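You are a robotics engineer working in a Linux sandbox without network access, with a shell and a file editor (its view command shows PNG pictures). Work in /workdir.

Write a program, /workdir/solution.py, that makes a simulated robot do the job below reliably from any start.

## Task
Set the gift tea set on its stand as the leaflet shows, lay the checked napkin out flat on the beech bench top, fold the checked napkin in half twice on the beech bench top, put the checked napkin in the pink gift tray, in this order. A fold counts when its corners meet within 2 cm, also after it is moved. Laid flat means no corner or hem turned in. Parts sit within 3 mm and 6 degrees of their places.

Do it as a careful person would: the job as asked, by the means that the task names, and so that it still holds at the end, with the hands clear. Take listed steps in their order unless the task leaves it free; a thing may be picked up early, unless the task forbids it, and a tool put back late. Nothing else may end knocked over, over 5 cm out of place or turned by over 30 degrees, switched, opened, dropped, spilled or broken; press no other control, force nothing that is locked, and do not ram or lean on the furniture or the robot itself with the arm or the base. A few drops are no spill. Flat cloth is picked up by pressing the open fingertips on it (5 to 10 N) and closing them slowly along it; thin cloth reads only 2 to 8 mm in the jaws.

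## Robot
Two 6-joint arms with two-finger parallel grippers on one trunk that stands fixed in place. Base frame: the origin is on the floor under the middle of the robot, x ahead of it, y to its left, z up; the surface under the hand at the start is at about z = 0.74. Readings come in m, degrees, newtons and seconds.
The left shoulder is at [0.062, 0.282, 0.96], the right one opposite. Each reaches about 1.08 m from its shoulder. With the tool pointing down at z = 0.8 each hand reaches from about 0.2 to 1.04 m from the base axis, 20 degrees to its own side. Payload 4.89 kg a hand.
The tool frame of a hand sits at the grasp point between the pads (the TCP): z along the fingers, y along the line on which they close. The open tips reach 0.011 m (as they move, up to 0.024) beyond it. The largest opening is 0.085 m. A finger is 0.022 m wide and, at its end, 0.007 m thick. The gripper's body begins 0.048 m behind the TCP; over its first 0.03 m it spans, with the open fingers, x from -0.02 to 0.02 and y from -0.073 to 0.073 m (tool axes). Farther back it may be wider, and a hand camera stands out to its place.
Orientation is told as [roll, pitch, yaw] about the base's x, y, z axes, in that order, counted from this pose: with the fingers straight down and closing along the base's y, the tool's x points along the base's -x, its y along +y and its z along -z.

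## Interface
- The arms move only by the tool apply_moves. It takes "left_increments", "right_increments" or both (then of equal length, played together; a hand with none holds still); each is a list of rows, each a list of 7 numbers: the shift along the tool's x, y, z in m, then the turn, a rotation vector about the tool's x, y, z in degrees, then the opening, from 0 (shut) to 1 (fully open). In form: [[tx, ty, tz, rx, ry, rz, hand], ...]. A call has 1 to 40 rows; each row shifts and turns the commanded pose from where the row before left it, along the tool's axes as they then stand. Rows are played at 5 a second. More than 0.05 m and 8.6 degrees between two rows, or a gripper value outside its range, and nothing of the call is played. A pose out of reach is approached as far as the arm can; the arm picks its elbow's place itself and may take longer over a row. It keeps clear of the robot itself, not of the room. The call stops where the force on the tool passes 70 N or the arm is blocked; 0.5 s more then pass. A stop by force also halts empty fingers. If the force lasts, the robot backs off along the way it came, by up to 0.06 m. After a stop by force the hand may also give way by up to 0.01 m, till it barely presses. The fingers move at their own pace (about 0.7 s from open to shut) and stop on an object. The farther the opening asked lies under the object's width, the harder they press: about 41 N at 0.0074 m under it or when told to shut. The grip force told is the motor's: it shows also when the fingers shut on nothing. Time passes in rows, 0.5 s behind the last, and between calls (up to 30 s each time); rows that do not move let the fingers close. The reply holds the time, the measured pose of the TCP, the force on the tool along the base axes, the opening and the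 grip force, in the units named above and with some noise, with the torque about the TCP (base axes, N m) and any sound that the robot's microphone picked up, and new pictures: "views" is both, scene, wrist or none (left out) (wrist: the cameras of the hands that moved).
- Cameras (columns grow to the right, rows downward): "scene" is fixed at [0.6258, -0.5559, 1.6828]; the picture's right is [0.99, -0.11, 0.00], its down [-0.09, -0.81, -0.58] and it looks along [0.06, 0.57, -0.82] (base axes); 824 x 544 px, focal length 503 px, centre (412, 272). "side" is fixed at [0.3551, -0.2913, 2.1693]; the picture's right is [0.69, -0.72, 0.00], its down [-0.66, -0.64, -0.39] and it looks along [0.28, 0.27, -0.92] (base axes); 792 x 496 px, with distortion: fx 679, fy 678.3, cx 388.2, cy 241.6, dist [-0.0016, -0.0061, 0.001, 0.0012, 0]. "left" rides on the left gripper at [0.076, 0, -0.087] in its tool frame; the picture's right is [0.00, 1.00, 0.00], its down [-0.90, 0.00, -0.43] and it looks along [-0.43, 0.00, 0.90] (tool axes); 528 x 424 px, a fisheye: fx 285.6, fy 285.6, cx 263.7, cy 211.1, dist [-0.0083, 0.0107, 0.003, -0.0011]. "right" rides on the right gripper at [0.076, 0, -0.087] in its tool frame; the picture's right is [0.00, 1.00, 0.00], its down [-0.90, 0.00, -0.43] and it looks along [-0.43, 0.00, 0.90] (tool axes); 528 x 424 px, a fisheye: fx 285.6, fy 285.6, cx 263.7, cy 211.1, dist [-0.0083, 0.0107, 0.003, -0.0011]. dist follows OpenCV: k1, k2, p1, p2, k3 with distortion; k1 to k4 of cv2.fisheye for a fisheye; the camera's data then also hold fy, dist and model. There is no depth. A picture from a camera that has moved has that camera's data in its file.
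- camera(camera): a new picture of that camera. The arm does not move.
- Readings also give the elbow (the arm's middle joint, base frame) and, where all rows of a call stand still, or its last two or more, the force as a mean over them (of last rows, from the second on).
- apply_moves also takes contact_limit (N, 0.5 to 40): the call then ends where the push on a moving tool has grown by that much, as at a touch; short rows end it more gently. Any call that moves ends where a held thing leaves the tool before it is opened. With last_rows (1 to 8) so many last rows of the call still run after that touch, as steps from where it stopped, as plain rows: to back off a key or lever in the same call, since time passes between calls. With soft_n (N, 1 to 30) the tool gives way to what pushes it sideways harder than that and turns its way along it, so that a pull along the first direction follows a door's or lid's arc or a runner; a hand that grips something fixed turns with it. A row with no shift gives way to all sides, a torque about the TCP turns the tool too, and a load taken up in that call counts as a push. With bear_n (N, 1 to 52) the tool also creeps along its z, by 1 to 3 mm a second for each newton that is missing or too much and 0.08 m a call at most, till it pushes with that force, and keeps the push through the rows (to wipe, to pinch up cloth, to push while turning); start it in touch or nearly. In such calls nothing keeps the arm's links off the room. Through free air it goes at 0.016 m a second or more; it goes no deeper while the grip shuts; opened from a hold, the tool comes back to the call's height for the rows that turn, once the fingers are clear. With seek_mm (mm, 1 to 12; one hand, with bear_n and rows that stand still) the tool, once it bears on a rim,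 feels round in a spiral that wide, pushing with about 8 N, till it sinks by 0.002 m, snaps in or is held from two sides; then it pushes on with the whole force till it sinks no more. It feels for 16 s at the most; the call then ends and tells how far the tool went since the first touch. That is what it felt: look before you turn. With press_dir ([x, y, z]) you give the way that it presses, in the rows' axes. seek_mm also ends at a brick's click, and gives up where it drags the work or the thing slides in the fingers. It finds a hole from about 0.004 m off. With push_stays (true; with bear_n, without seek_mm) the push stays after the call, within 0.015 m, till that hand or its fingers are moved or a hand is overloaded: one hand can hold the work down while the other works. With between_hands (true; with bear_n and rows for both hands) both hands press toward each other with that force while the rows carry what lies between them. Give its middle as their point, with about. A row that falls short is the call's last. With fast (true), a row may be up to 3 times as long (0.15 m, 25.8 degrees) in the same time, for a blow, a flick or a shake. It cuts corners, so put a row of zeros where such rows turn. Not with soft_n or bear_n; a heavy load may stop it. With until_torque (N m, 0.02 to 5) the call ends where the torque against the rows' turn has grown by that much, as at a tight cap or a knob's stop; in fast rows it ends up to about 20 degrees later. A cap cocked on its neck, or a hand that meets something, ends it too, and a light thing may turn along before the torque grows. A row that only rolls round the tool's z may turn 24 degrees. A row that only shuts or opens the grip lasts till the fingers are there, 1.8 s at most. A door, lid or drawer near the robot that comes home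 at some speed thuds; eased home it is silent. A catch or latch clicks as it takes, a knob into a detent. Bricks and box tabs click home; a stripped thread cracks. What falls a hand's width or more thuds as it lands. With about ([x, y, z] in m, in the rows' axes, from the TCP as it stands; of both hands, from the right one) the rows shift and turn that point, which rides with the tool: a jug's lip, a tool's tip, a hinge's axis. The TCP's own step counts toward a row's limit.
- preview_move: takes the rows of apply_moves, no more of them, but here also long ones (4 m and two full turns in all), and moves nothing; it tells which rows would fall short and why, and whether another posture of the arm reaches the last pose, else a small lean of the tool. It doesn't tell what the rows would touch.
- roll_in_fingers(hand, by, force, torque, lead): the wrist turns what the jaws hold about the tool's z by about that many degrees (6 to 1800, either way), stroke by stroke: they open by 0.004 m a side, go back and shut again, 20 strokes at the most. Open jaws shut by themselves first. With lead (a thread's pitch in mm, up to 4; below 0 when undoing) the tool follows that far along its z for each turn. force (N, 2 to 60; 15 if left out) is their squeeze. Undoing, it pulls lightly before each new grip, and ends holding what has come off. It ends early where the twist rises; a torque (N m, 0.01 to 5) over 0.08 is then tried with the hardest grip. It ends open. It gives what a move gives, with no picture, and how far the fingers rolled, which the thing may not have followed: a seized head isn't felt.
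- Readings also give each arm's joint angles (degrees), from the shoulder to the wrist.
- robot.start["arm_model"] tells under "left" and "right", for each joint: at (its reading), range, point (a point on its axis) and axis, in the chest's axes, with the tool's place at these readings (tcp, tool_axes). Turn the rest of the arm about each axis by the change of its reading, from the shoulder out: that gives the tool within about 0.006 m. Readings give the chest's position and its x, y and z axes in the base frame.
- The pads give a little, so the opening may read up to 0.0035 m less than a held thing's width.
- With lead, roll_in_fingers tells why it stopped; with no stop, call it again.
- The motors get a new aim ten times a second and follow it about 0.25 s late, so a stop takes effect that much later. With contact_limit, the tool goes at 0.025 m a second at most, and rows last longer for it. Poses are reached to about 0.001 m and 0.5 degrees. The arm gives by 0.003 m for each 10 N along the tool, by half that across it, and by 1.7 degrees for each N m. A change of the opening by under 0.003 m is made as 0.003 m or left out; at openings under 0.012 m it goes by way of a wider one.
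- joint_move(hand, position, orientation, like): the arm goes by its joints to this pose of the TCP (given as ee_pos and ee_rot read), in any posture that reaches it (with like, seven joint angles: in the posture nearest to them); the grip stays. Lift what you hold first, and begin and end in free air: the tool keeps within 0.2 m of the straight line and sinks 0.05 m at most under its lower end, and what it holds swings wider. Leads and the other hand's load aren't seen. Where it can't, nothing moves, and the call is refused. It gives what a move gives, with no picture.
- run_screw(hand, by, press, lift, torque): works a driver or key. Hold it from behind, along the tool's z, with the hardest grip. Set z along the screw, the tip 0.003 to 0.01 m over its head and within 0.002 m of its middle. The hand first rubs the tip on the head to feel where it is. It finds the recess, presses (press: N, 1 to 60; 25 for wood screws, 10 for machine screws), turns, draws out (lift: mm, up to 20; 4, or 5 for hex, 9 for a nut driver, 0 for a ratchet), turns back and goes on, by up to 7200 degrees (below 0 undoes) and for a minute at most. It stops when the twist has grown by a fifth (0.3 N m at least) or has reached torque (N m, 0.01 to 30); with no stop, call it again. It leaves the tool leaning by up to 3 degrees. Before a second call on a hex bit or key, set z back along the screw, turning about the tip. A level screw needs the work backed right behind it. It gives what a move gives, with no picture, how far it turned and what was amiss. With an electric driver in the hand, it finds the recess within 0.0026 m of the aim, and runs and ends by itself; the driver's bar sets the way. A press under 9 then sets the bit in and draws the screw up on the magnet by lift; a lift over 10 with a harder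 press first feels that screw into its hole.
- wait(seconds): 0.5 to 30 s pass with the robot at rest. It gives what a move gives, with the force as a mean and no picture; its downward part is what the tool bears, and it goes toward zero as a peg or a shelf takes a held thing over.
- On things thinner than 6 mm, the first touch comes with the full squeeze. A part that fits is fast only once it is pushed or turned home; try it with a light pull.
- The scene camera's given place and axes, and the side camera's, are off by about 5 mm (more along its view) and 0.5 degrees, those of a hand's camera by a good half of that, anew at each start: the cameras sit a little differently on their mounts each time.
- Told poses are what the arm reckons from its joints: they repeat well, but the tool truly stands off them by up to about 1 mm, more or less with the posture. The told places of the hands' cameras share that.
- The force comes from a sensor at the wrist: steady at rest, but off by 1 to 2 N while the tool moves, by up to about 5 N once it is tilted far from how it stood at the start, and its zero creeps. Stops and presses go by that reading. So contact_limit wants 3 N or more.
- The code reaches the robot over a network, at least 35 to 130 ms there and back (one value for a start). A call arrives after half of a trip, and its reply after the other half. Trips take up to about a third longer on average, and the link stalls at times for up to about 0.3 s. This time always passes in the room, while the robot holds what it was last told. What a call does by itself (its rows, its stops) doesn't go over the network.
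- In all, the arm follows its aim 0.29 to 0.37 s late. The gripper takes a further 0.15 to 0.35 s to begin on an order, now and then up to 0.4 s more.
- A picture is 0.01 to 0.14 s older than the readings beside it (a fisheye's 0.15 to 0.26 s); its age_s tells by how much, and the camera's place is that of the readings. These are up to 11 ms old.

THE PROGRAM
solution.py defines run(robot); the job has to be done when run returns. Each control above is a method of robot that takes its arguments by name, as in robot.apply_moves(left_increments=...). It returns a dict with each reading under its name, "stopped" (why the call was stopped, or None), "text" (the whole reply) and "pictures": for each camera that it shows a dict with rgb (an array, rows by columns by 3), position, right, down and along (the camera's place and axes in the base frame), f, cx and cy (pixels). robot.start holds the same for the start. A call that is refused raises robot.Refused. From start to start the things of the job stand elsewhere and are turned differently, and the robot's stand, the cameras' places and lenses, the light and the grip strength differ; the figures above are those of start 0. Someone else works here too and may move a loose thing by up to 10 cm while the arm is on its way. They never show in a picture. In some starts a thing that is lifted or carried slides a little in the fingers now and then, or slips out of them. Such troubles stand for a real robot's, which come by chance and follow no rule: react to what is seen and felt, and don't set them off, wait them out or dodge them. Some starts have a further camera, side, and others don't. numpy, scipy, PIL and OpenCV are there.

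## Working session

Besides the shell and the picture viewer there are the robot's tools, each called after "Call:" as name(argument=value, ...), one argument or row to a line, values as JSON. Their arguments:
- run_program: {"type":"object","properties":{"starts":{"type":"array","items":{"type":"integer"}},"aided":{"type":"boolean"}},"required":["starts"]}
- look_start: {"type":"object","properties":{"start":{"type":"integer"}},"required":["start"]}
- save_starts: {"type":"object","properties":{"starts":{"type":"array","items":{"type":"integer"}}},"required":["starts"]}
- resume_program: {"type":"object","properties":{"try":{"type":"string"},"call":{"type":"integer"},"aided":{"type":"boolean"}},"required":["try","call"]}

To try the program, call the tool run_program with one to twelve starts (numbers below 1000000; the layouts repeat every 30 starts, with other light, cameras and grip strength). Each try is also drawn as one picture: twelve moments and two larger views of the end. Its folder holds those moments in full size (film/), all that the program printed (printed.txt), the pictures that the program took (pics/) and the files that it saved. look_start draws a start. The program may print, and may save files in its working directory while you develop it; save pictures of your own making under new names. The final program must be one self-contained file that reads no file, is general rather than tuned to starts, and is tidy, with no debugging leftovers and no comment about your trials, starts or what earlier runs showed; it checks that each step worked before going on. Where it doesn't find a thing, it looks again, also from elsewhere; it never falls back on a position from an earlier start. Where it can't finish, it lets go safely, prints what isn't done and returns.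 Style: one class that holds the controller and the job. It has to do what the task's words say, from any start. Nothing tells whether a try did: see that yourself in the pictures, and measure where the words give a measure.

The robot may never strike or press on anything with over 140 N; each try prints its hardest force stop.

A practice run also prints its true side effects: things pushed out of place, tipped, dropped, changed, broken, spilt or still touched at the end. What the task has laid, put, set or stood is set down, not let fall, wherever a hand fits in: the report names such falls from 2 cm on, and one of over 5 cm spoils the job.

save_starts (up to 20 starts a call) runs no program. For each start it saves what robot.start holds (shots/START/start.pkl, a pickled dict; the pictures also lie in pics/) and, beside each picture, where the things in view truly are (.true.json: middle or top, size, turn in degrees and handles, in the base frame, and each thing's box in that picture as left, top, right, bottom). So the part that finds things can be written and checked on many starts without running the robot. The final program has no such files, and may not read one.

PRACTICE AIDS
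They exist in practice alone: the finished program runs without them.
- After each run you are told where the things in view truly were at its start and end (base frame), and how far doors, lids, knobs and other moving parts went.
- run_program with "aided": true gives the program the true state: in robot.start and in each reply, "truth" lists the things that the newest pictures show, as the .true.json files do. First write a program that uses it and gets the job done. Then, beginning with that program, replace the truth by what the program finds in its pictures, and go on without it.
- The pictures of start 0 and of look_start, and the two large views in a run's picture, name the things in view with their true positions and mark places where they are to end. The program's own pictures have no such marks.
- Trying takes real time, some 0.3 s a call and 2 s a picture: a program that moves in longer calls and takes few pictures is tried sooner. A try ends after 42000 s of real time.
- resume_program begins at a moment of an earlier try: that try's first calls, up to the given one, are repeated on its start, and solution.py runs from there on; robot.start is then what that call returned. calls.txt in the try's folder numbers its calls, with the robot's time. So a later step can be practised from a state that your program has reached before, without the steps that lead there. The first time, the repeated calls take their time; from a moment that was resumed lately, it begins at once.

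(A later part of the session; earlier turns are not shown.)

```bash
cd /workdir && cat src/d_tea.py
```

```text
    # ------------------------------------------------------------------ seeing the tea set

    def fit_stand(self, pictures):
        """Fits the stand to the edges of its top and of its free seats, if enough of them are in view."""
        ways = np.array([heading(a) for a in range(0, 360, 15)])
        points = [level(seat) + radius * ways for seat, radius in zip(SEATS, SEAT_RADII)]
        outward = [-ways] * len(SEATS)
        for way, half, length in zip(ways[::6], STAND[:2] * 2, STAND[1::-1] * 2):
            points.append((half - 0.0005) * way + np.linspace(-0.9, 0.9, 20)[:, None] * length * np.cross(UP, way))
            outward.append(np.tile(way, (20, 1)))
        points, outward = np.vstack(points) + STAND[2] * UP, np.vstack(outward)
        steps, place = np.arange(-0.007, 0.0071, 0.00025), np.array([*self.stand[0][:2], self.stand[1]])
        for _ in range(3):
            axes, found = turn(UP, place[2]), []
            lines = level(place, BENCH) + (points[:, None] + steps[:, None] * outward[:, None]) @ axes.T
            for picture in pictures:
                u, v = project(picture, lines).astype(np.float32).transpose(2, 0, 1)
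                colours = cv2.remap(picture["rgb"], u, v, cv2.INTER_LINEAR)
                drop = -gaussian_filter1d(colours[..., 2], 2, order=1) / (colours[:, :8, 2].mean(1, keepdims=True) + 1)
                peaks = (drop > 0.018) & (drop >= np.roll(drop, 1, 1)) & (drop >= np.roll(drop, -1, 1))
                plain = cv2.remap(picture["seen"], u, v, cv2.INTER_NEAREST).all(1) & (np.abs(marks(colours, 0.1)).max(1) < 0.4)
                plain &= np.linalg.norm(lines[:, 0] - picture["position"], axis=1) < 0.26
                found += [(i, lines[i, peaks[i].argmax()] if peaks[i].any() else lines[i, 0]) for i in np.flatnonzero(plain)]
            if len(found) < 45:
                return
            index, edges = (np.array(column) for column in zip(*found))

            def offsets(place):
                return 1000 * (((edges - level(place, BENCH)) @ turn(UP, place[2]) - points[index]) * outward[index]).sum(1)

            place = least_squares(offsets, place, loss="cauchy", f_scale=0.7, x_scale=[0.001, 0.001, 0.5]).x
        self.share = np.mean(np.abs(offsets(place)) < 1.5), len(found)
        if np.mean(np.abs(offsets(place)) < 2.5) < 0.6:
            raise Trouble("the stand is not where it was")
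        self.stand = (level(place, BENCH), place[2])

    def see_stand(self):
        """Close pictures of the stand, which is looked for anew if it is not where it was."""
        for shift in SHIFTS:
            self.park("right")
            pictures = self.look_round(self.stand[0], 0.21)
            with contextlib.suppress(Trouble):
                self.fit_stand(pictures)
                return pictures
            self.stand = self.find_stand(self.overview(shift)) or self.stand
        raise Trouble("the stand was not found")

    def take_stock(self, pictures):
        """Finds the loose parts of the tea set in these pictures of the bench, then fits each anew among the others."""
        cell, self.loose, spots = 0.003, [], []
        low, high = (self.front - 0.01, self.right_edge), (self.front + 0.55, self.right_edge + 1.25)
        image, seen, places = self.plan_view(pictures, low, high, cell, BENCH + 0.022)
        coloured = seen & (np.abs(marks(image, 0.5)) > 0.5) & (self.leaflet_gap(places) > 0.01)
        coloured &= box_gap(places, self.tray, TRAY) > 0.01
        while len(self.loose) < 8:
            for part in self.parts():
                coloured &= np.linalg.norm((places - middle_of(*part))[..., :2], axis=-1) > RADIUS[part[0]] + 0.006
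            share = cv2.GaussianBlur(coloured.astype(np.float32), (0, 0), 0.012 / cell)
            if share.max() < 0.15:
                break
            spot = places[np.unravel_index(share.argmax(), share.shape)]
            coloured &= np.linalg.norm(places - spot, axis=-1) > 0.02
            spots += [spot] * self.identify(pictures, spot)
        for spot in spots:
            self.loose.pop(0)
            self.identify(pictures, spot)

    def identify(self, pictures, spot):
        """Adds the part that best explains the pictures at this spot to the loose ones. False if none does."""
        views = sorted((window(picture, spot, 0.06, 0.0015, self.parts()) for picture in pictures), key=lambda view: -view["span"])
        views, fits = [view for view in views if view["seen"].mean() > 0.4][:3], []
        for middle in [centred(views, spot), *(spot + 0.012 * (UP + heading(a)) for a in range(0, 360, 72))] if views else []:
            fits += [(kind, *search(views, kind, middle)) for kind in SHAPES]
            kind, pose, _ = min(fits, key=lambda fit: fit[2])
            doubts = [mismatch(view, kind, pose) for view in views[:2]]
            if np.mean(doubts) < 0.28:
                break
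        if not fits or min(doubts) > 0.7:
            return False
        self.loose.append((kind, pose))
        return True

    def stand_frame(self):
        return self.stand[0], turn(UP, self.stand[1])

    def parts(self):
        """The parts whose places are known, other than the one being worked on."""
        return self.loose + [(ORDER[slot], joined(self.stand_frame(), pose)) for slot, pose in self.placed.items()]

    def place_of(self, slot):
        """The pose at which the leaflet shows this part."""
        p = self.placed[0][0] + LID_HEIGHT * UP if ORDER[slot] == "lid" else level(SEATS[max(0, slot - 1)], SEAT_FLOOR)
        return joined(self.stand_frame(), (p, np.eye(3)))

    def off_place(self, slot, pose):
        """How far a part is from its place, as a share of what the task allows."""
        p, axes = within(self.place_of(slot), pose)
        twist = angle(axes[:, 2], UP) if ORDER[slot] == "lid" else np.degrees(Rotation.from_matrix(axes).magnitude())
        self.log("off", slot, p * 1000, twist, angle(axes[:, 2], UP))
        return max(np.hypot(*p[:2]) / 0.003, abs(p[2]) / 0.006, twist / 6)

    def look_round(self, target, distance=0.18):
        """Close pictures of a point from three sides."""
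        sides = [(75, 100, 50, 125), (180, 155, 205), (285, 260, 310, 235)]
        if self.pose("left")[1][1, 0] < 0:
            sides.reverse()
        pictures = [self.look(["left"], target, distance, bearings, (25, 12)) for bearings in sides]
        return [picture for picture in pictures if picture]

    def examine(self, pictures, kind, pose):
        """The exact pose of a part that is thought to be near this pose, or None if it is not there."""
        middle = middle_of(kind, pose)
        views = [window(picture, middle, RADIUS[kind] + 0.015, 0.001, self.parts()) for picture in pictures]
        pose = min(refine(views, kind, pose, 1.5), search(views, kind, centred(views, middle)), key=lambda fit: fit[1])[0]
        views = [window(picture, middle_of(kind, pose), RADIUS[kind] + 0.004, 0.0005, self.parts()) for picture in pictures]
        pose = refine(views, kind, pose, 1.0)[0]
        self.log("examine", kind, [round(mismatch(view, kind, pose), 2) for view in views], self.told(kind, pose))
        if len(views) < 2 or np.mean([mismatch(view, kind, pose) for view in views]) > 0.35:
            return None
        balls = balls_of(kind, pose)
        low = (balls[:, 2] - balls[:, 3]).min() - BENCH
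        floors = (0, SEAT_FLOOR if box_gap(pose[0], self.stand, STAND) < 0.003 else BOARD[2], BOARD[2] - LID_HOLE * (kind == "lid"))
        rise = min((floor - low for floor in floors), key=abs)
        return pose[0] + rise * (abs(rise) < 0.002) * UP, pose[1]

    def glimpse(self, picture, kind, pose, held):
        """The pose of a part right before or in the fingers, from one picture; None if it is not there."""
        view = window(picture, middle_of(kind, pose), RADIUS[kind] + 0.008, 0.0005, self.parts())
        *sideways, along = np.hstack([view["axes"].T, np.zeros((3, 3))])
        freedom = np.vstack([sideways, np.eye(6)[3:] if held else np.zeros((0, 6))])
        found, error = refine([view], kind, refine([view], kind, pose, 2.5, freedom)[0], 1.0, freedom)
        if held:
            slid, less = refine([view], kind, found, 1.0, np.vstack([freedom, along]))
            found = slid if less < 0.7 * error else found
        self.log("glimpse", held, round(mismatch(view, kind, found), 2), 1000 * (middle_of(kind, found) - middle_of(kind, pose)) @ picture["tool"][1],
                 Rotation.from_matrix(found[1] @ pose[1].T).as_rotvec(degrees=True) @ picture["tool"][1], self.told(kind, found))
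        return found if mismatch(view, kind, found) < 0.4 else None

    # ------------------------------------------------------------------ moving the tea set

    def floor_gap(self, points):
        """Distance of the points from the bench and the flat things on it."""
        boxes = ((self.stand, STAND, self.play / 6), (self.board, BOARD, self.play / 3), (self.tray, TRAY, 0.008))
        gaps = [box_gap(points, place, np.add(size, (doubt, doubt, 0))) for place, size, doubt in boxes]
        return np.min([points[..., 2] - BENCH, self.leaflet_gap(points), *gaps], 0)

    def cramped(self, p, axes, width):
        """The cost of working the jaws at these tool poses; infinite where they would touch something."""
        cost, fit = np.full(len(p), np.inf), np.flatnonzero(axes[:, 2, 2] < -0.3)
        for spacing in (0.1, 0.006):
            points = np.vstack([gripper_points((width + play) / JAWS, spacing) for play in (0, self.play)])
            margin = np.clip((tip_reach(width / JAWS) - points[:, 2] - 0.005) / 5, 0, 0.007)
            floor = (self.floor_gap(p[fit, None] + points @ axes[fit].transpose(0, 2, 1)) - margin).min(1, initial=1.0)
            fit, floor = fit[floor > 0], floor[floor > 0]
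        balls = self.obstacles()
        shut, wide, cloth = (gripper_gap(some[np.linalg.norm(some[:, :3] - p[0], axis=1) < 0.17], p[fit], axes[fit], (width + play) / JAWS)
                             for some, play in ((balls, 0), (balls, self.play), (self.heap, self.play)))
        price = (np.degrees(np.arccos(-axes[fit, 2, 2].clip(-1, 1))) / 32) ** 2 + np.maximum(0, 0.003 - floor) / 0.003
        price += np.maximum(0, 0.01 - wide) / 0.003 + np.clip(-cloth / 0.003, 0, 4)
        cost[fit] = np.where((shut > -0.0005) & (wide > 0.0025), price, np.inf)
        return cost

    def obstacles(self):
        return np.vstack([np.zeros(4), *(balls_of(*part) for part in self.parts())])

    def free_spot(self, near):
        """A bare place on the bench for setting a part down in between."""
        x, y = np.meshgrid(self.front + np.arange(0.1, 0.35, 0.02), self.right_edge + np.arange(0.4, 1.1, 0.02))
        spots = np.column_stack([x.ravel(), y.ravel(), np.full(x.size, BENCH)])
        things = np.vstack([self.heap, self.obstacles()])[:, :3]
        room = np.min([box_gap(spots, *box) for box in ((self.stand, STAND), (self.board, BOARD), (self.tray, TRAY))]
                      + [np.linalg.norm(spots[:, None] - things, axis=-1).min(1), self.leaflet_gap(spots) - 0.05], 0)
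        return spots[np.argmax(np.minimum(room, 0.09) - 0.03 * np.linalg.norm(spots - near, axis=1) - 0.05 * np.abs(spots[:, 0] - 0.52))]

    def awkward(self, kind, pose):
        """For a lying part, the share of the ways to take it from its top that the arm cannot go."""
        if pose[1][2, 2] > 0.65:
            return 0.0
        top = bearing_of(pose[1][:, 2])
        ways = [tool(heading(top + roll), heading(top + aside), 45) for aside in (-25, 25) for roll in (0, 90, 180, 270)]
        return np.mean([not self.free({"left": (middle_of(kind, pose) - 0.055 * axes[:, 2], axes)}) for axes in ways])

    def rests(self, kind, pose):
        """Poses at a free spot from which a part settles more nearly upright: for each lean all its turns, and its cost."""
        spot = self.free_spot(pose[0])
        (tilt, side), way = LYING[kind], bearing_of(pose[1][2])
        leans = [(np.eye(3), 4), (pose[1], 26)]
        leans += [(turn(heading(way + aside - 90), lean), 4 + lean / 7) for lean in RIGHTING[kind] for aside in (-30, 0, 30)]
        leans += [(turn(heading(up - 90), tilt), 9 if angle(pose[1][2], UP) > tilt + 20 else 17) for up in ((side, -side) if side else (way,))]
        for axes, price in leans:
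            balls = balls_of(kind, (np.zeros(3), axes))
            ends = [(spot - (balls[:, 2] - balls[:, 3]).min() * UP, turn(UP, yaw) @ axes) for yaw in range(0, 360, 30)]
            yield sorted(ends, key=lambda end: 20 * self.awkward(kind, end) - np.trace(pose[1].T @ end[1])), price

    def carry_way(self, kind, grip, width, start, end):
        """The two tool poses between which a part is carried, as low as is safe; None if there is no way."""
        start, end = joined(start, grip), joined(end, grip)
        held, points = within(grip, (np.zeros(3), np.eye(3))), gripper_points((width + self.play) / JAWS, 0.02)
        others = self.obstacles()
        if not all(self.free({"left": (p - back * axes[:, 2], axes)}) for p, axes in (start, end) for back in (0, 0.035)):
            return None
        for lift in (0.02, 0.035, 0.05, 0.07, 0.1):
            heights = [middle_of(kind, joined(pose, held))[2] for pose in (start, end)]
            over = [(p + (max(heights) + lift - z) * UP, axes) for (p, axes), z in zip((start, end), heights)]
            for p, axes in between("left", *over, np.linspace(0, 1, 25)):
                balls = balls_of(kind, joined((p, axes), held))
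                gaps = np.linalg.norm(balls[:, None, :3] - others[:, :3], axis=-1) - balls[:, 3:] - others[:, 3]
                if min(gaps.min(), (self.floor_gap(balls[:, :3]) - balls[:, 3]).min(), self.floor_gap(p + points @ axes.T).min(),
                       gripper_gap(np.vstack([others, self.heap]), p[None], axes[None], (width + self.play) / JAWS)[0]) < 0.008:
                    break
            else:
                return over if self.passable([{"left": pose} for pose in (start, start, *over, end)]) else None
        return None

    def carries(self, kind, pose, goal):
        """Grips (tool pose in the part's axes, width) and the poses to which they could take a part, best first."""
        holds = []
        for width, p, axes, cost in grips(kind):
            taken = joined(pose, (p, axes))
            cost = cost + self.cramped(*taken, width)
            for where, how in self.failed:
                alike = np.abs((taken[1] * how).sum(1)).min(1) > 0.93
                cost += 5 * (alike & (np.linalg.norm(taken[0] - where, axis=1) < 0.012))
            fit = [i for i in np.flatnonzero(cost < cost.min() + 12) if reach("left", taken[0][i], taken[1][i])]
            holds += [(width, p[fit], axes[fit], cost[fit])] * bool(fit)
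        for rests, limit in (([], 6), (self.rests(kind, pose), np.inf)):
            options = []
            for (width, p, axes, cost), (ends, price) in itertools.product(holds, [([goal], 0), *rests]):
                total = cost + price + self.cramped(*joined(ends[0], (p, axes)), width)
                options += [(total[i], (p[i], axes[i]), width, ends) for i in np.argsort(total)[:80] if total[i] < limit]
            for _, grip, width, ends in sorted(options, key=lambda option: option[0]):
                self.total = _
                yield from ((grip, width, end) for end in ends)

    def plan_carry(self, kind, pose, goal):
        """The best grip with a free way; where there is none, the fingers do with less play."""
        for self.play in (PLAY, PLAY / 2):
            for grip, width, end in itertools.islice(self.carries(kind, pose, goal), 1500):
                (p, axes), (p1, axes1) = joined(pose, grip), joined(end, grip)
                over = self.cramped(p1[None], axes1[None], width)[0] < np.inf and self.carry_way(kind, grip, width, pose, end)
                if over and self.route({"left": (p - 0.035 * axes[:, 2], axes)}):
                    self.log("plan", kind, round(self.total, 1), "play", self.play, "width", round(width, 3), "direct", end is goal, "tilts", round(angle(axes[:, 2], -UP)),
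                             round(angle(axes1[:, 2], -UP)), "rest", round(angle(end[1][:, 2], UP)), "grip", grip[0], grip[1][:, 1], "end", end[0])
                    return grip, width, over, end
        raise Trouble(f"no way to take the {kind}")

    def feel_way(self, p, axes, beyond=0.0):
        """Moves the left hand straight there, slowly at the end. Returns how far short it touched something."""
        way = unit(p - self.pose("left")[0])
        touched = (self.go("left", self.to(p - 0.005 * way, axes), step=0.004, contact_limit=5)
                   or self.go("left", self.to(p + beyond * way), step=0.0008, contact_limit=3))
        short = (p - self.pose("left")[0]) @ way
        self.log("feel", touched, round(1000 * short, 1), self.force("left"))
        if touched:
            self.go("left", self.to(self.pose("left")[0] - 0.0005 * way))
        return short

    def take_part(self, kind, pose, grip, width):
        """Grips a part, if it is still there. Returns its pose."""
        p, axes = joined(pose, grip)
        self.travel({"left": (p - 0.035 * axes[:, 2], axes)}, (width + self.play) / JAWS)
        pose = self.glimpse(self.shoot("left"), kind, pose, False)
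        if pose is None or np.linalg.norm(joined(pose, grip)[0] - p) > 0.004:
            raise Trouble(f"the {kind} has moved")
        if self.feel_way(*joined(pose, grip)) > 0.002:
            raise Trouble(f"the fingers met something on their way to the {kind}")
        self.go("left", self.to(opening=(width + 0.002) / JAWS, rows=3), self.to(opening=(width - 0.005) / JAWS, rows=2), self.to(rows=4))
        self.log("gripped", self.width("left"), self.reading["left_gripper_force"], self.force("left"))
        if self.reading["left_gripper_force"] < 8 or abs(self.width("left") - width + 0.001) > 0.004:
            raise Trouble(f"the {kind} is not in the fingers as planned")
        return pose

    def carry(self, kind, pose, slot):
        """Takes a part to its place, or sets it down more nearly upright. Returns where it was left.

        The grip counts as failed until the part has been set down with it."""
        goal = self.place_of(slot)
        if angle(pose[1][:, 2], UP) < 3:
            pose = (pose[0], turn(UP, bearing_of(pose[1][:, 0])))
        grip, width, over, end = self.plan_carry(kind, pose, goal)
        direct = end is goal
        self.failed.append(joined(pose, grip))
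        pose = self.take_part(kind, pose, grip, width)
        held = within(self.pose("left"), pose)
        p, axes = joined(end, grip)
        self.go("left", *(self.to(*pose) for pose in over), step=0.015, degrees=6)
        for _ in range(3):
            self.go("left", self.to(p + 0.018 * UP, axes), self.to(rows=2), step=0.01)
            picture = self.shoot("left")
            seen = self.glimpse(picture, kind, joined(self.pose("left"), held), True)
            if seen is None:
                raise Trouble(f"the {kind} has left the fingers")
            if direct:
                self.fit_stand([picture])
                end = self.place_of(slot)
            self.log("stand", self.share, self.stand, self.truth.get("tea set stand"))
            held = within(self.pose("left"), seen)
            if kind == "lid":
                end = (end[0], Rotation.from_rotvec(swing(seen[1][:, 2], end[1][:, 2])).as_matrix() @ seen[1])
            p, axes = joined(end, within(held, (np.zeros(3), np.eye(3))))
            self.go("left", self.to(p + 0.012 * UP, axes), step=0.005)
            if self.feel_way(p, axes, 0.005) < 0.003:
                break
        self.go("left", self.to(opening=(width + 0.003) / JAWS, rows=2), self.to(rows=2), self.to(opening=(width + self.play) / JAWS, rows=2), self.to(rows=3))
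        self.go("left", self.to(self.pose("left")[0] - 0.035 * axes[:, 2]), step=0.008)
        self.failed.pop()
        return end

    def set_part(self, slot):
        """Brings one part to its place, looking at it anew after every move."""
        kind, missed, lost = ORDER[slot], [], False
        for attempt in range(14):
            guess = goal = self.place_of(slot)
            try:
                if lost:
                    self.look_anew(SHIFTS[attempt % 3])
                    lost = False
                spare = {i: np.linalg.norm(pose[0] - goal[0]) + sum(np.linalg.norm(pose[0] - p) < 0.015 for p in missed)
                         for i, (name, pose) in enumerate(self.loose) if name == kind}
                guess = self.loose.pop(min(spare, key=spare.get))[1] if spare else goal
                pictures = self.look_round(middle_of(kind, guess))
                if box_gap(guess[0], self.stand, STAND) < 0.02:
                    self.fit_stand(pictures)
                pose = self.examine(pictures, kind, guess)
                if pose is None:
                    missed.append(guess[0])
                    raise Trouble(f"the {kind} is not where it was")
                if self.off_place(slot, pose) < 0.45 + 0.035 * attempt:
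                    self.placed[slot] = within(self.stand_frame(), pose)
                    return
                self.loose.append((kind, self.carry(kind, pose, slot)))
            except (Trouble, ValueError) as trouble:
                self.log("TROUBLE", repr(trouble))
                lost = True
                if np.linalg.norm(guess[0] - goal[0]) > 0.04:
                    missed.append(guess[0])
        raise Trouble(f"the {kind} could not be set in its place")

    def look_anew(self, shift):
        """Empties the hand and finds the stand, the board and the loose parts again."""
        with contextlib.suppress(Trouble):
            self.let_go_part()
        self.park(*SIDE)
        self.see_stand()
        pictures = self.overview(shift)
        self.board = self.find_board(pictures) or self.board
        self.take_stock(pictures)
        self.park("right")

    def let_go_part(self):
        p, axes = self.pose("left")
        if self.reading["left_gripper_force"] > 8:
            self.go("left", self.to(level(p, BENCH)), step=0.002, contact_limit=3)
        self.go("left", self.to(opening=(self.width("left") + self.play) / JAWS, rows=3), self.to(rows=3))
        self.go("left", self.to(self.pose("left")[0] - 0.03 * axes[:, 2]), step=0.008)

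    def check_tea(self):
        """Looks at the stand and keeps as placed only the parts that still sit in their places."""
        pictures = self.see_stand()
        for slot in sorted(self.placed):
            was = joined(self.stand_frame(), self.placed.pop(slot))
            if ORDER[slot] != "lid" or 0 in self.placed:
                pose = self.examine(pictures, ORDER[slot], was)
                if pose is not None and self.off_place(slot, pose) < 0.9:
                    self.placed[slot] = within(self.stand_frame(), was)

    def set_tea(self):
        """Sets what is missing on the stand, in the leaflet's order, till a look finds every part in its place."""
        for _ in range(4):
            self.check_tea()
            if len(self.placed) == len(ORDER):
                return
            for slot in range(len(ORDER)):
                if slot not in self.placed:
                    self.set_part(slot)
        raise Trouble("the parts do not stay in their places")

    def begin_tea(self):
        self.take_stock(self.survey())
        self.set_tea()
```

```bash
cd /workdir && cat src/e_tray.py src/g_fold.py
```

```text
    # ------------------------------------------------------------------ the tray

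    @staticmethod
    def touching(point, axes, opening=0.0):
        """Pose with the middle of the fingertips over the point and the lower fingertip at its height."""
        tips = gripper_points(opening, 1)[:18] @ axes[2]
        return level(point - tip_reach(opening) * axes[:, 2], point[2] - tips.min()), axes

    def clear(self, poses, opening=0.2, tray=True):
        """Whether the grippers at these poses keep off the tea set, the board, the leaflet and the tray."""
        boxes = [(self.stand, (*STAND[:2], 0.085), 0.015), (self.board, BOARD, 0.005)] + [(self.tray, TRAY, 0.006)] * tray
        for p, axes in poses.values():
            points = p + gripper_points(opening, 0.02) @ axes.T
            if (self.leaflet_gap(points) < 0.01).any() or any(box_gap(points, *box[:2]).min() < box[2] for box in boxes):
                return False
        return True

    def see_tray(self):
        picture = self.look(["right"], self.tray[0], 0.36, (180, 135, 225, 90, 270), (10, 25, 40))
        found = (self.find_tray([picture]) if picture else None) or self.find_tray(self.overview())
        if found is None:
            raise Trouble("the tray was not found")
        self.tray = found[0], self.tray[1] + (found[1] - self.tray[1] + 45) % 90 - 45

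    def tray_way(self, goal, cloth):
        """Places that take the tray to the goal, round these points of the cloth and round the leaflet."""
        rim = TRAY[0] * np.array([heading(a) / np.abs(heading(a)).max() for a in range(0, 360, 9)])
        start, end = (np.array([*middle[:2], yaw]) for middle, yaw in (self.tray, goal))

        def places(a, b):
            return [(level(place, BENCH), place[2]) for place in np.linspace(a, b, 10)]

        def cost(a, b):
            gaps = np.array([(box_gap(cloth, place, TRAY).min(initial=1.0), self.leaflet_gap(place[0] + rim @ turn(UP, -place[1])).min())
                             for place in places(a, b)])
            return np.linalg.norm((b - a) * [1, 1, 0.001]) * (1 + np.mean((np.maximum(0, 0.025 - gaps) / [0.0005, 0.002]) ** 2))

        shifts = itertools.product(np.arange(-0.14, 0.13, 0.02), np.arange(-0.08, 0.09, 0.02), (0, -15, 15, -30, 30))
        via = min(((start + end) / 2 + shift for shift in shifts), key=lambda via: cost(start, via) + cost(via, end))
        return places(start, via)[::3] + places(via, end)[3::3]

    def slide_tray(self, goal, cloth, walls=(180, 90, 270, 0)):
        """Takes the tray by one of these walls and slides it past the cloth to the goal; notes where it stood when first taken."""
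        for _ in range(5):
            self.see_tray()
            if np.linalg.norm(self.tray[0] - goal[0]) < 0.012 and abs(goal[1] - self.tray[1]) < 6:
                return
            places = self.tray_way(goal, cloth)
            for wall, side in itertools.product(walls, (-90, 90)):
                poses = [self.touching(middle + (TRAY[0] - 0.003) * heading(yaw + wall) + 0.011 * UP, tool(heading(yaw + wall + side)))
                         for middle, yaw in places]
                stations = [{"right": pose} for pose in (self.aloft(poses[0], BENCH + 0.05), *poses)]
                if self.carriable(stations) and all(self.clear(station, 0.4, tray=False) for station in stations) and self.rehearse(stations):
                    self.log('tray way',wall,side,places[::3])
                    break
            else:
                raise Trouble("the tray is out of reach")
            self.travel(stations[0], 0.32)
            if not self.go("right", self.to(*poses[0]), step=0.005, contact_limit=4):
                self.go("right", self.to(opening=0.1, rows=4), self.to(opening=0.02), self.to(rows=3))
                self.log('tray grip',self.width('right'),self.reading['right_gripper_force'])
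                if self.reading["right_gripper_force"] > 3:
                    self.tray_home, self.tray = self.tray_home or self.tray, goal
                    with contextlib.suppress(Trouble):
                        self.go("right", *(self.to(*pose) for pose in poses[1:]), step=0.015, degrees=4)
                self.go("right", self.to(opening=0.25), self.to(rows=3))
            self.go("right", self.to(self.pose("right")[0] + 0.04 * UP), step=0.02)
        raise Trouble("the tray could not be moved to its place")

    def carriable(self, stations):
        """Whether the way is free and the tools roll the short way round on it."""
        return self.passable([stations[0], *stations]) and all(
            abs(turns(hand, a[hand], b[hand])[1]) < 175 for a, b in zip(stations, stations[1:]) for hand in b)

    # ------------------------------------------------------------------ folding the napkin

    def fold_arc(self, hand, start, a, b, end):
        """Poses that carry a pinched point in an arc from a to b."""
        arc = np.radians(np.linspace(0, 180, 9)[1:])
        points = [level(a + (b - a) * (1 - np.cos(t)) / 2, BENCH + 0.008 + 0.32 * np.linalg.norm(b - a) * np.sin(t)) for t in arc]
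        return [self.touching(point, pose[1]) for point, pose in zip(points, between(hand, start, end, np.minimum(arc / 2.7, 1)))]

    def landing_ways(self, hand, point, out, outer):
        """Costs and poses of a hand that leans out over the point with that finger (1 or -1) below."""
        ways = [(2 * (45 - lean) + abs(tilt), self.touching(point, turn(out, tilt) @ tool(outer * np.cross(UP, out), out, lean)))
                for lean in (45, 32, 20) for tilt in (0, 15, -15, 30, -30)]
        return [(cost, pose) for cost, pose in ways
                if all(reach(hand, *station[hand]) and self.clear(station) for station in [{hand: pose}, *self.release({hand: pose})])]

    def plan_fold(self, points):
        """Grips, targets and stations that carry the first two corners over onto the opposite ones; or None.

        The parts in the fingers unroll onto these corners; the pinches draw the napkin a little toward themselves."""
        hands = ("left", "right") if points[0, 1] > points[1, 1] else ("right", "left")
        spots, targets = ([self.corner_of(points, i) for i in pair] for pair in ((0, 1), (3, 2)))
        held = [level(spot["tip"] + GATHER * spot["inward"], BENCH + 0.012) for spot in spots]
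        back = unit(points[0] - points[3])
        targets = [{**target, "tip": target["tip"] + 0.008 * target["inward"] + 0.003 * back} for target in targets]
        landings = [level(target["tip"] + UNROLL[hand] * target["inward"] + 0.0035 * back, BENCH + 0.008)
                    for hand, target in zip(hands, targets)]
        plans = []
        for fingers in itertools.product((1, -1), repeat=2):
            starts = [[(4 * angle(axes[:, 2], -UP), self.touching(point, axes)) for axes in self.pinch_ways(hand, spot, (0, 15, -15, 30, -30))
                       if finger * axes[:, 1] @ spot["inward"] > 0] for hand, spot, point, finger in zip(hands, spots, held, fingers)]
            ends = [self.landing_ways(hand, point, -target["inward"], finger)
                    for hand, target, point, finger in zip(hands, targets, landings, fingers)]
            starts, ends = (sorted(((a[0] + b[0], dict(zip(hands, (a[1], b[1])))) for a, b in itertools.product(*ways)),
                                   key=lambda pair: pair[0]) for ways in (starts, ends))
            starts = itertools.islice((pair for pair in starts if self.free(pair[1])), 6)
            ends = itertools.islice((pair for pair in ends if all(map(self.free, [pair[1], *self.release(pair[1])]))), 5)
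            plans += [(a[0] + b[0], a[1], b[1]) for a, b in itertools.product(starts, ends)]
        for _, start, end in sorted(plans, key=lambda plan: plan[0]):
            arcs = [self.fold_arc(hand, start[hand], a, b, end[hand]) for hand, a, b in zip(hands, held, landings)]
            stations = [start, *(dict(zip(hands, pair)) for pair in zip(*arcs))]
            way = [*stations, *self.release(end), stations[4]]
            if all(abs(turns(hand, start[hand], end[hand])[1]) < 150 for hand in SIDE) and self.carriable(way) and self.rehearse(way):
                self.log('plan',round(_),[(h,round(angle(start[h][1][:,2],-UP)),round(angle(end[h][1][:,2],-UP))) for h in hands])
                return {hand: (spot, start[hand][1]) for hand, spot in zip(hands, spots)}, dict(zip(hands, targets)), stations
        return None

    def aim_fold(self, targets, stations):
        """These last stations of the first fold, shifted toward where the corners below lie by now."""
        offsets = {hand: self.tip_offset(hand, target, 0.028) for hand, target in targets.items()}
        self.nap('aim')
        aimed = [{hand: (p if offsets[hand] is None else p + offsets[hand], axes) for hand, (p, axes) in station.items()}
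                 for station in stations]
        self.log('aimed',self.carriable(aimed + self.release(aimed[-1])))
        return aimed if self.carriable(aimed + self.release(aimed[-1])) else stations

    def see_folded(self, sides, slacks, close=False):
        """The folded napkin's figure, the edge with the first fold first; its length and width must be about these."""
        shape = self.quadrangle(self.see_napkin())
        if shape:
            first = np.argmax((shape["points"] + np.roll(shape["points"], -1, 0)) @ self.spine)
            points = np.roll(shape["points"], -first, 0)
            shape = self.see_closely(points, (points[:2] + points[:1:-1]) / 2) if close else {key: np.roll(shape[key], -first, 0) for key in shape}
        self.log('folded',shape and (shape['sides'],shape['lack'],np.round(shape['bay'],4)))
        if not shape or (np.abs(shape["sides"].reshape(2, 2) - sides) > np.add(slacks, self.leniency)).any():
            raise Trouble("the napkin's edges do not meet")
        return shape

    @staticmethod
    def right_first(shape):
        """Corners of the folded napkin in the order: right loose, right on the first fold, left on it, left loose."""
        points = shape["points"]
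        return points[[2, 1, 0, 3] if points[1, 1] < points[0, 1] else [3, 0, 1, 2]]

    def fold_first(self):
        """Lays the napkin out and folds it in half, if possible toward the robot."""
        points = self.lay_out()
        self.log('flat',points); self.frame=None; self.nap('flat')
        for corners in sorted((np.roll(points, -edge, 0) for edge in range(4)), key=lambda c: (c[3] - c[0])[0])[::3]:
            plan = self.plan_fold(corners)
            if plan:
                break
        else:
            self.open_up(self.see_napkin(), 0)
            raise Trouble("the arms do not reach for the first fold")
        grips, targets, stations = plan
        self.pinch(grips, exact=True)
        self.nap('pinched')
        self.follow(stations[:7] + 2 * stations[6:7], 0.02)
        landing = self.aim_fold(targets, stations[7:])
        self.follow(landing, 0.02)
        self.nap('landed')
        self.let_go(landing[-1], stations[4])
        self.nap('released')
        self.napkin, self.spine = (corners.mean(0) + corners[2:].mean(0)) / 2, unit(corners[0] - corners[3])
        self.settle_corners(self.see_folded((NAPKIN, NAPKIN / 2), 0.025), (2, 3), 2)
        self.nap('settled')
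        self.length = self.see_folded((NAPKIN, NAPKIN / 2), (0.013, 0.009), close=True)["sides"][::2].mean()

    def shove(self, point, direction, goal, goal_direction):
        """Presses the open fingertips on the folded napkin and slides it along the bench with them."""
        ways = []
        for side, lean in itertools.product((1, -1), (0, 15, -15)):
            start, end = (self.touching(level(p, BENCH + 0.005), tool(side * d, d, lean), 1.0) for p, d in ((point, direction), (goal, goal_direction)))
            stations = [{"right": pose} for pose in (self.aloft(start, BENCH + 0.05), start, end, self.aloft(end, BENCH + 0.05))]
            if self.carriable(stations) and self.clear(stations[1], 1.0) and self.clear(stations[2], 1.0):
                ways.append((self.effort("right", start) + 10 * abs(lean), stations))
        if not ways:
            raise Trouble("the arm does not reach to slide the napkin")
        above, start, end, _ = (station["right"] for station in min(ways, key=lambda way: way[0])[1])
        self.travel({"right": above}, 1.0, BENCH + 0.05)
        self.go("right", self.to(*start, rows=3))
        self.go("right", self.to(rows=8), self.to(*end), self.to(rows=2), step=0.012, degrees=2, bear_n=4)
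        self.go("right", self.to(self.pose("right")[0] + 0.05 * UP, rows=4))

    def slide_to_edge(self, x, overhang):
        """Slides the folded napkin to that x, till its right end hangs over the bench's edge.

        Returns the point where that end is to be taken, the length beyond it, the way to the left end, and that end."""
        edge, length = self.right_edge - 0.011, self.length
        self.park("left")
        for attempt in range(4):
            points = self.right_first(self.see_folded((length - 0.025, NAPKIN / 2), (0.04, 0.02), close=attempt > 0 and length > 0.2))
            along = unit(points[2:].sum(0) - points[:2].sum(0))
            far_end = points[3] + 0.45 * (points[2] - points[3])
            on_bench = (far_end[1] - edge + 0.004) / along[1]
            self.log('depth',length-on_bench,length,along)
            self.frame=(points[3],unit(points[3]-points[0]),unit(points[2]-points[3])); self.nap('before' if length>0.2 else 'slid')
            missing = overhang - (length - on_bench)
            if abs(missing) < 0.005 and abs(far_end[0] - x) < 0.03 and along[1] > 0.99:
                return level(far_end - on_bench * along, BENCH + 0.002), length - on_bench, along, far_end
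            goal = np.array([x, edge + 0.065 - overhang - min(0.1 * missing, 0.005), BENCH])
            self.park("left")
            self.shove(points[2:].mean(0) - (length - 0.065) * along, along, goal, heading(90))
            self.napkin = goal + (length / 2 - 0.065) * heading(90)
        raise Trouble("the napkin could not be slid over the edge")

    @staticmethod
    def leaning(point, along, side, pitch, opening=0.0):
        """Station of the right hand with its lower fingertip at the point, leaning by pitch toward along."""
        axes = tool(side * np.cross(UP, along), along, pitch)
        return {"right": (point - tip_reach(opening) * axes[:, 2] + opening * JAWS / 2 * np.sign(axes[2, 1]) * axes[:, 1], axes)}

    def carry_from_edge(self, grip, along, path, pitches, back):
        """Takes the overhanging end by its faces, turns it over on the path (way along, height, share of the turn) and lets go."""
        for final, first, side in itertools.product(pitches, (-72, -62), (1, -1)):
            scoop = [self.leaning(grip - out * along + z * UP, along, side, first, opening) for out, z, opening in
                     ((0.06, 0.1, 0.8), (0.06, -0.042, 0.8), (0, -0.042, 0.8), (0, -0.012, 0.8), (0, -0.002, 0.4), (0, 0, 0))]
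            stations = [self.leaning(grip + way * along + z * UP, along, side, first + share * (final - first)) for way, z, share in path]
            leaving = self.release(stations[-1], back)
            if (self.carriable(scoop + stations + leaving) and all(self.clear(station, tray=False) for station in stations + leaving)
                    and self.rehearse(scoop + stations + leaving)):
                self.log('turning',first,final,side)
                break
        else:
            raise Trouble("the arm does not reach to carry the napkin from the edge")
        self.travel(scoop[0], 0.8)
        self.follow(scoop[1:3], 0.015)
        self.go("right", *(self.to(*station["right"], opening, 4) for station, opening in zip(scoop[3:], (0.8, 0.4, 0))), self.to(rows=3))
        self.log('edge grip',self.width('right'),self.force('right'))
        if not self.holding("right"):
            raise Trouble("the napkin's end was missed")
        self.follow(stations, 0.02); self.nap('arc')
        self.let_go(stations[-1], leaving[-1], back)

    def fold_second(self):
        """Folds the right end of the once folded napkin onto the left one, and presses the loose corners down."""
        grip, depth, along, far_end = self.slide_to_edge(self.napkin[0], 0.017)
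        chord = (far_end - grip) @ along - depth - 0.007
        path = [(chord * (1 - np.cos(t)) / 2, 0.011 * (1 - np.cos(t)) / 2 + 0.42 * chord * np.sin(t), np.interp(t, (0.3, 2.7), (0, 1)))
                for t in np.radians(np.linspace(0, 180, 13)[1:])]
        self.carry_from_edge(grip, along, path, (50, 40, 30), 0.045)
        self.nap('released2')
        self.napkin = far_end - NAPKIN / 4 * along
        self.settle(self.corner_of(self.right_first(self.see_folded(NAPKIN / 2, 0.03)), 3), 0.0, 0.0)
        self.nap('smoothed')
        self.length = self.see_folded(NAPKIN / 2, 0.012)["sides"][::2].mean()

    def put_in_tray(self):
        """Takes the napkin by its second fold at the bench's edge and turns it over into the tray, slid up behind it."""
        x = self.front + 0.1
        grip, _, along, far_end = self.slide_to_edge(x, 0.022)
        cloth = np.linspace(grip, far_end, 8)[:, None] + np.outer(np.linspace(-0.082, 0.082, 8), np.cross(UP, along))
        self.slide_tray((level(far_end + (TRAY[0] + 0.03) * along, BENCH), bearing_of(along) - 90), cloth.reshape(-1, 3))
        grip, depth, along, _ = self.slide_to_edge(x, 0.022)
        if abs(np.cross(along, self.tray[0] - grip)[2]) > 0.018:
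            raise Trouble("the tray does not stand behind the napkin")
        end = (self.tray[0] - grip) @ along + NAPKIN / 4 - depth
        path = [(0.01, 0.04, 0.1), (0.05, 0.08, 0.3), (0.12, 0.1, 0.55), (0.19, 0.095, 0.8), (0.25, 0.07, 1), (end - 0.015, 0.055, 1), (end, 0.016, 1)]
        self.carry_from_edge(grip, along, path, (43, 35, 25), 0.03)
        self.nap('loaded')
        self.check_tray()

    def check_tray(self):
        """Makes sure that the napkin lies within the tray's walls and is still folded."""
        self.napkin = self.tray[0]
        try:
            points = self.see_folded(NAPKIN / 2 - 0.002, 0.0105)["points"]
        except Trouble:
            points = self.see_folded(NAPKIN / 2, 0.0105, close=True)["points"]
        self.see_tray()
        self.log('in tray',(points - self.tray[0]) @ turn(UP, self.tray[1]))
        if np.abs((points - self.tray[0]) @ turn(UP, self.tray[1])).max() > TRAY[0]:
            raise Trouble("the napkin does not lie in the tray")
```

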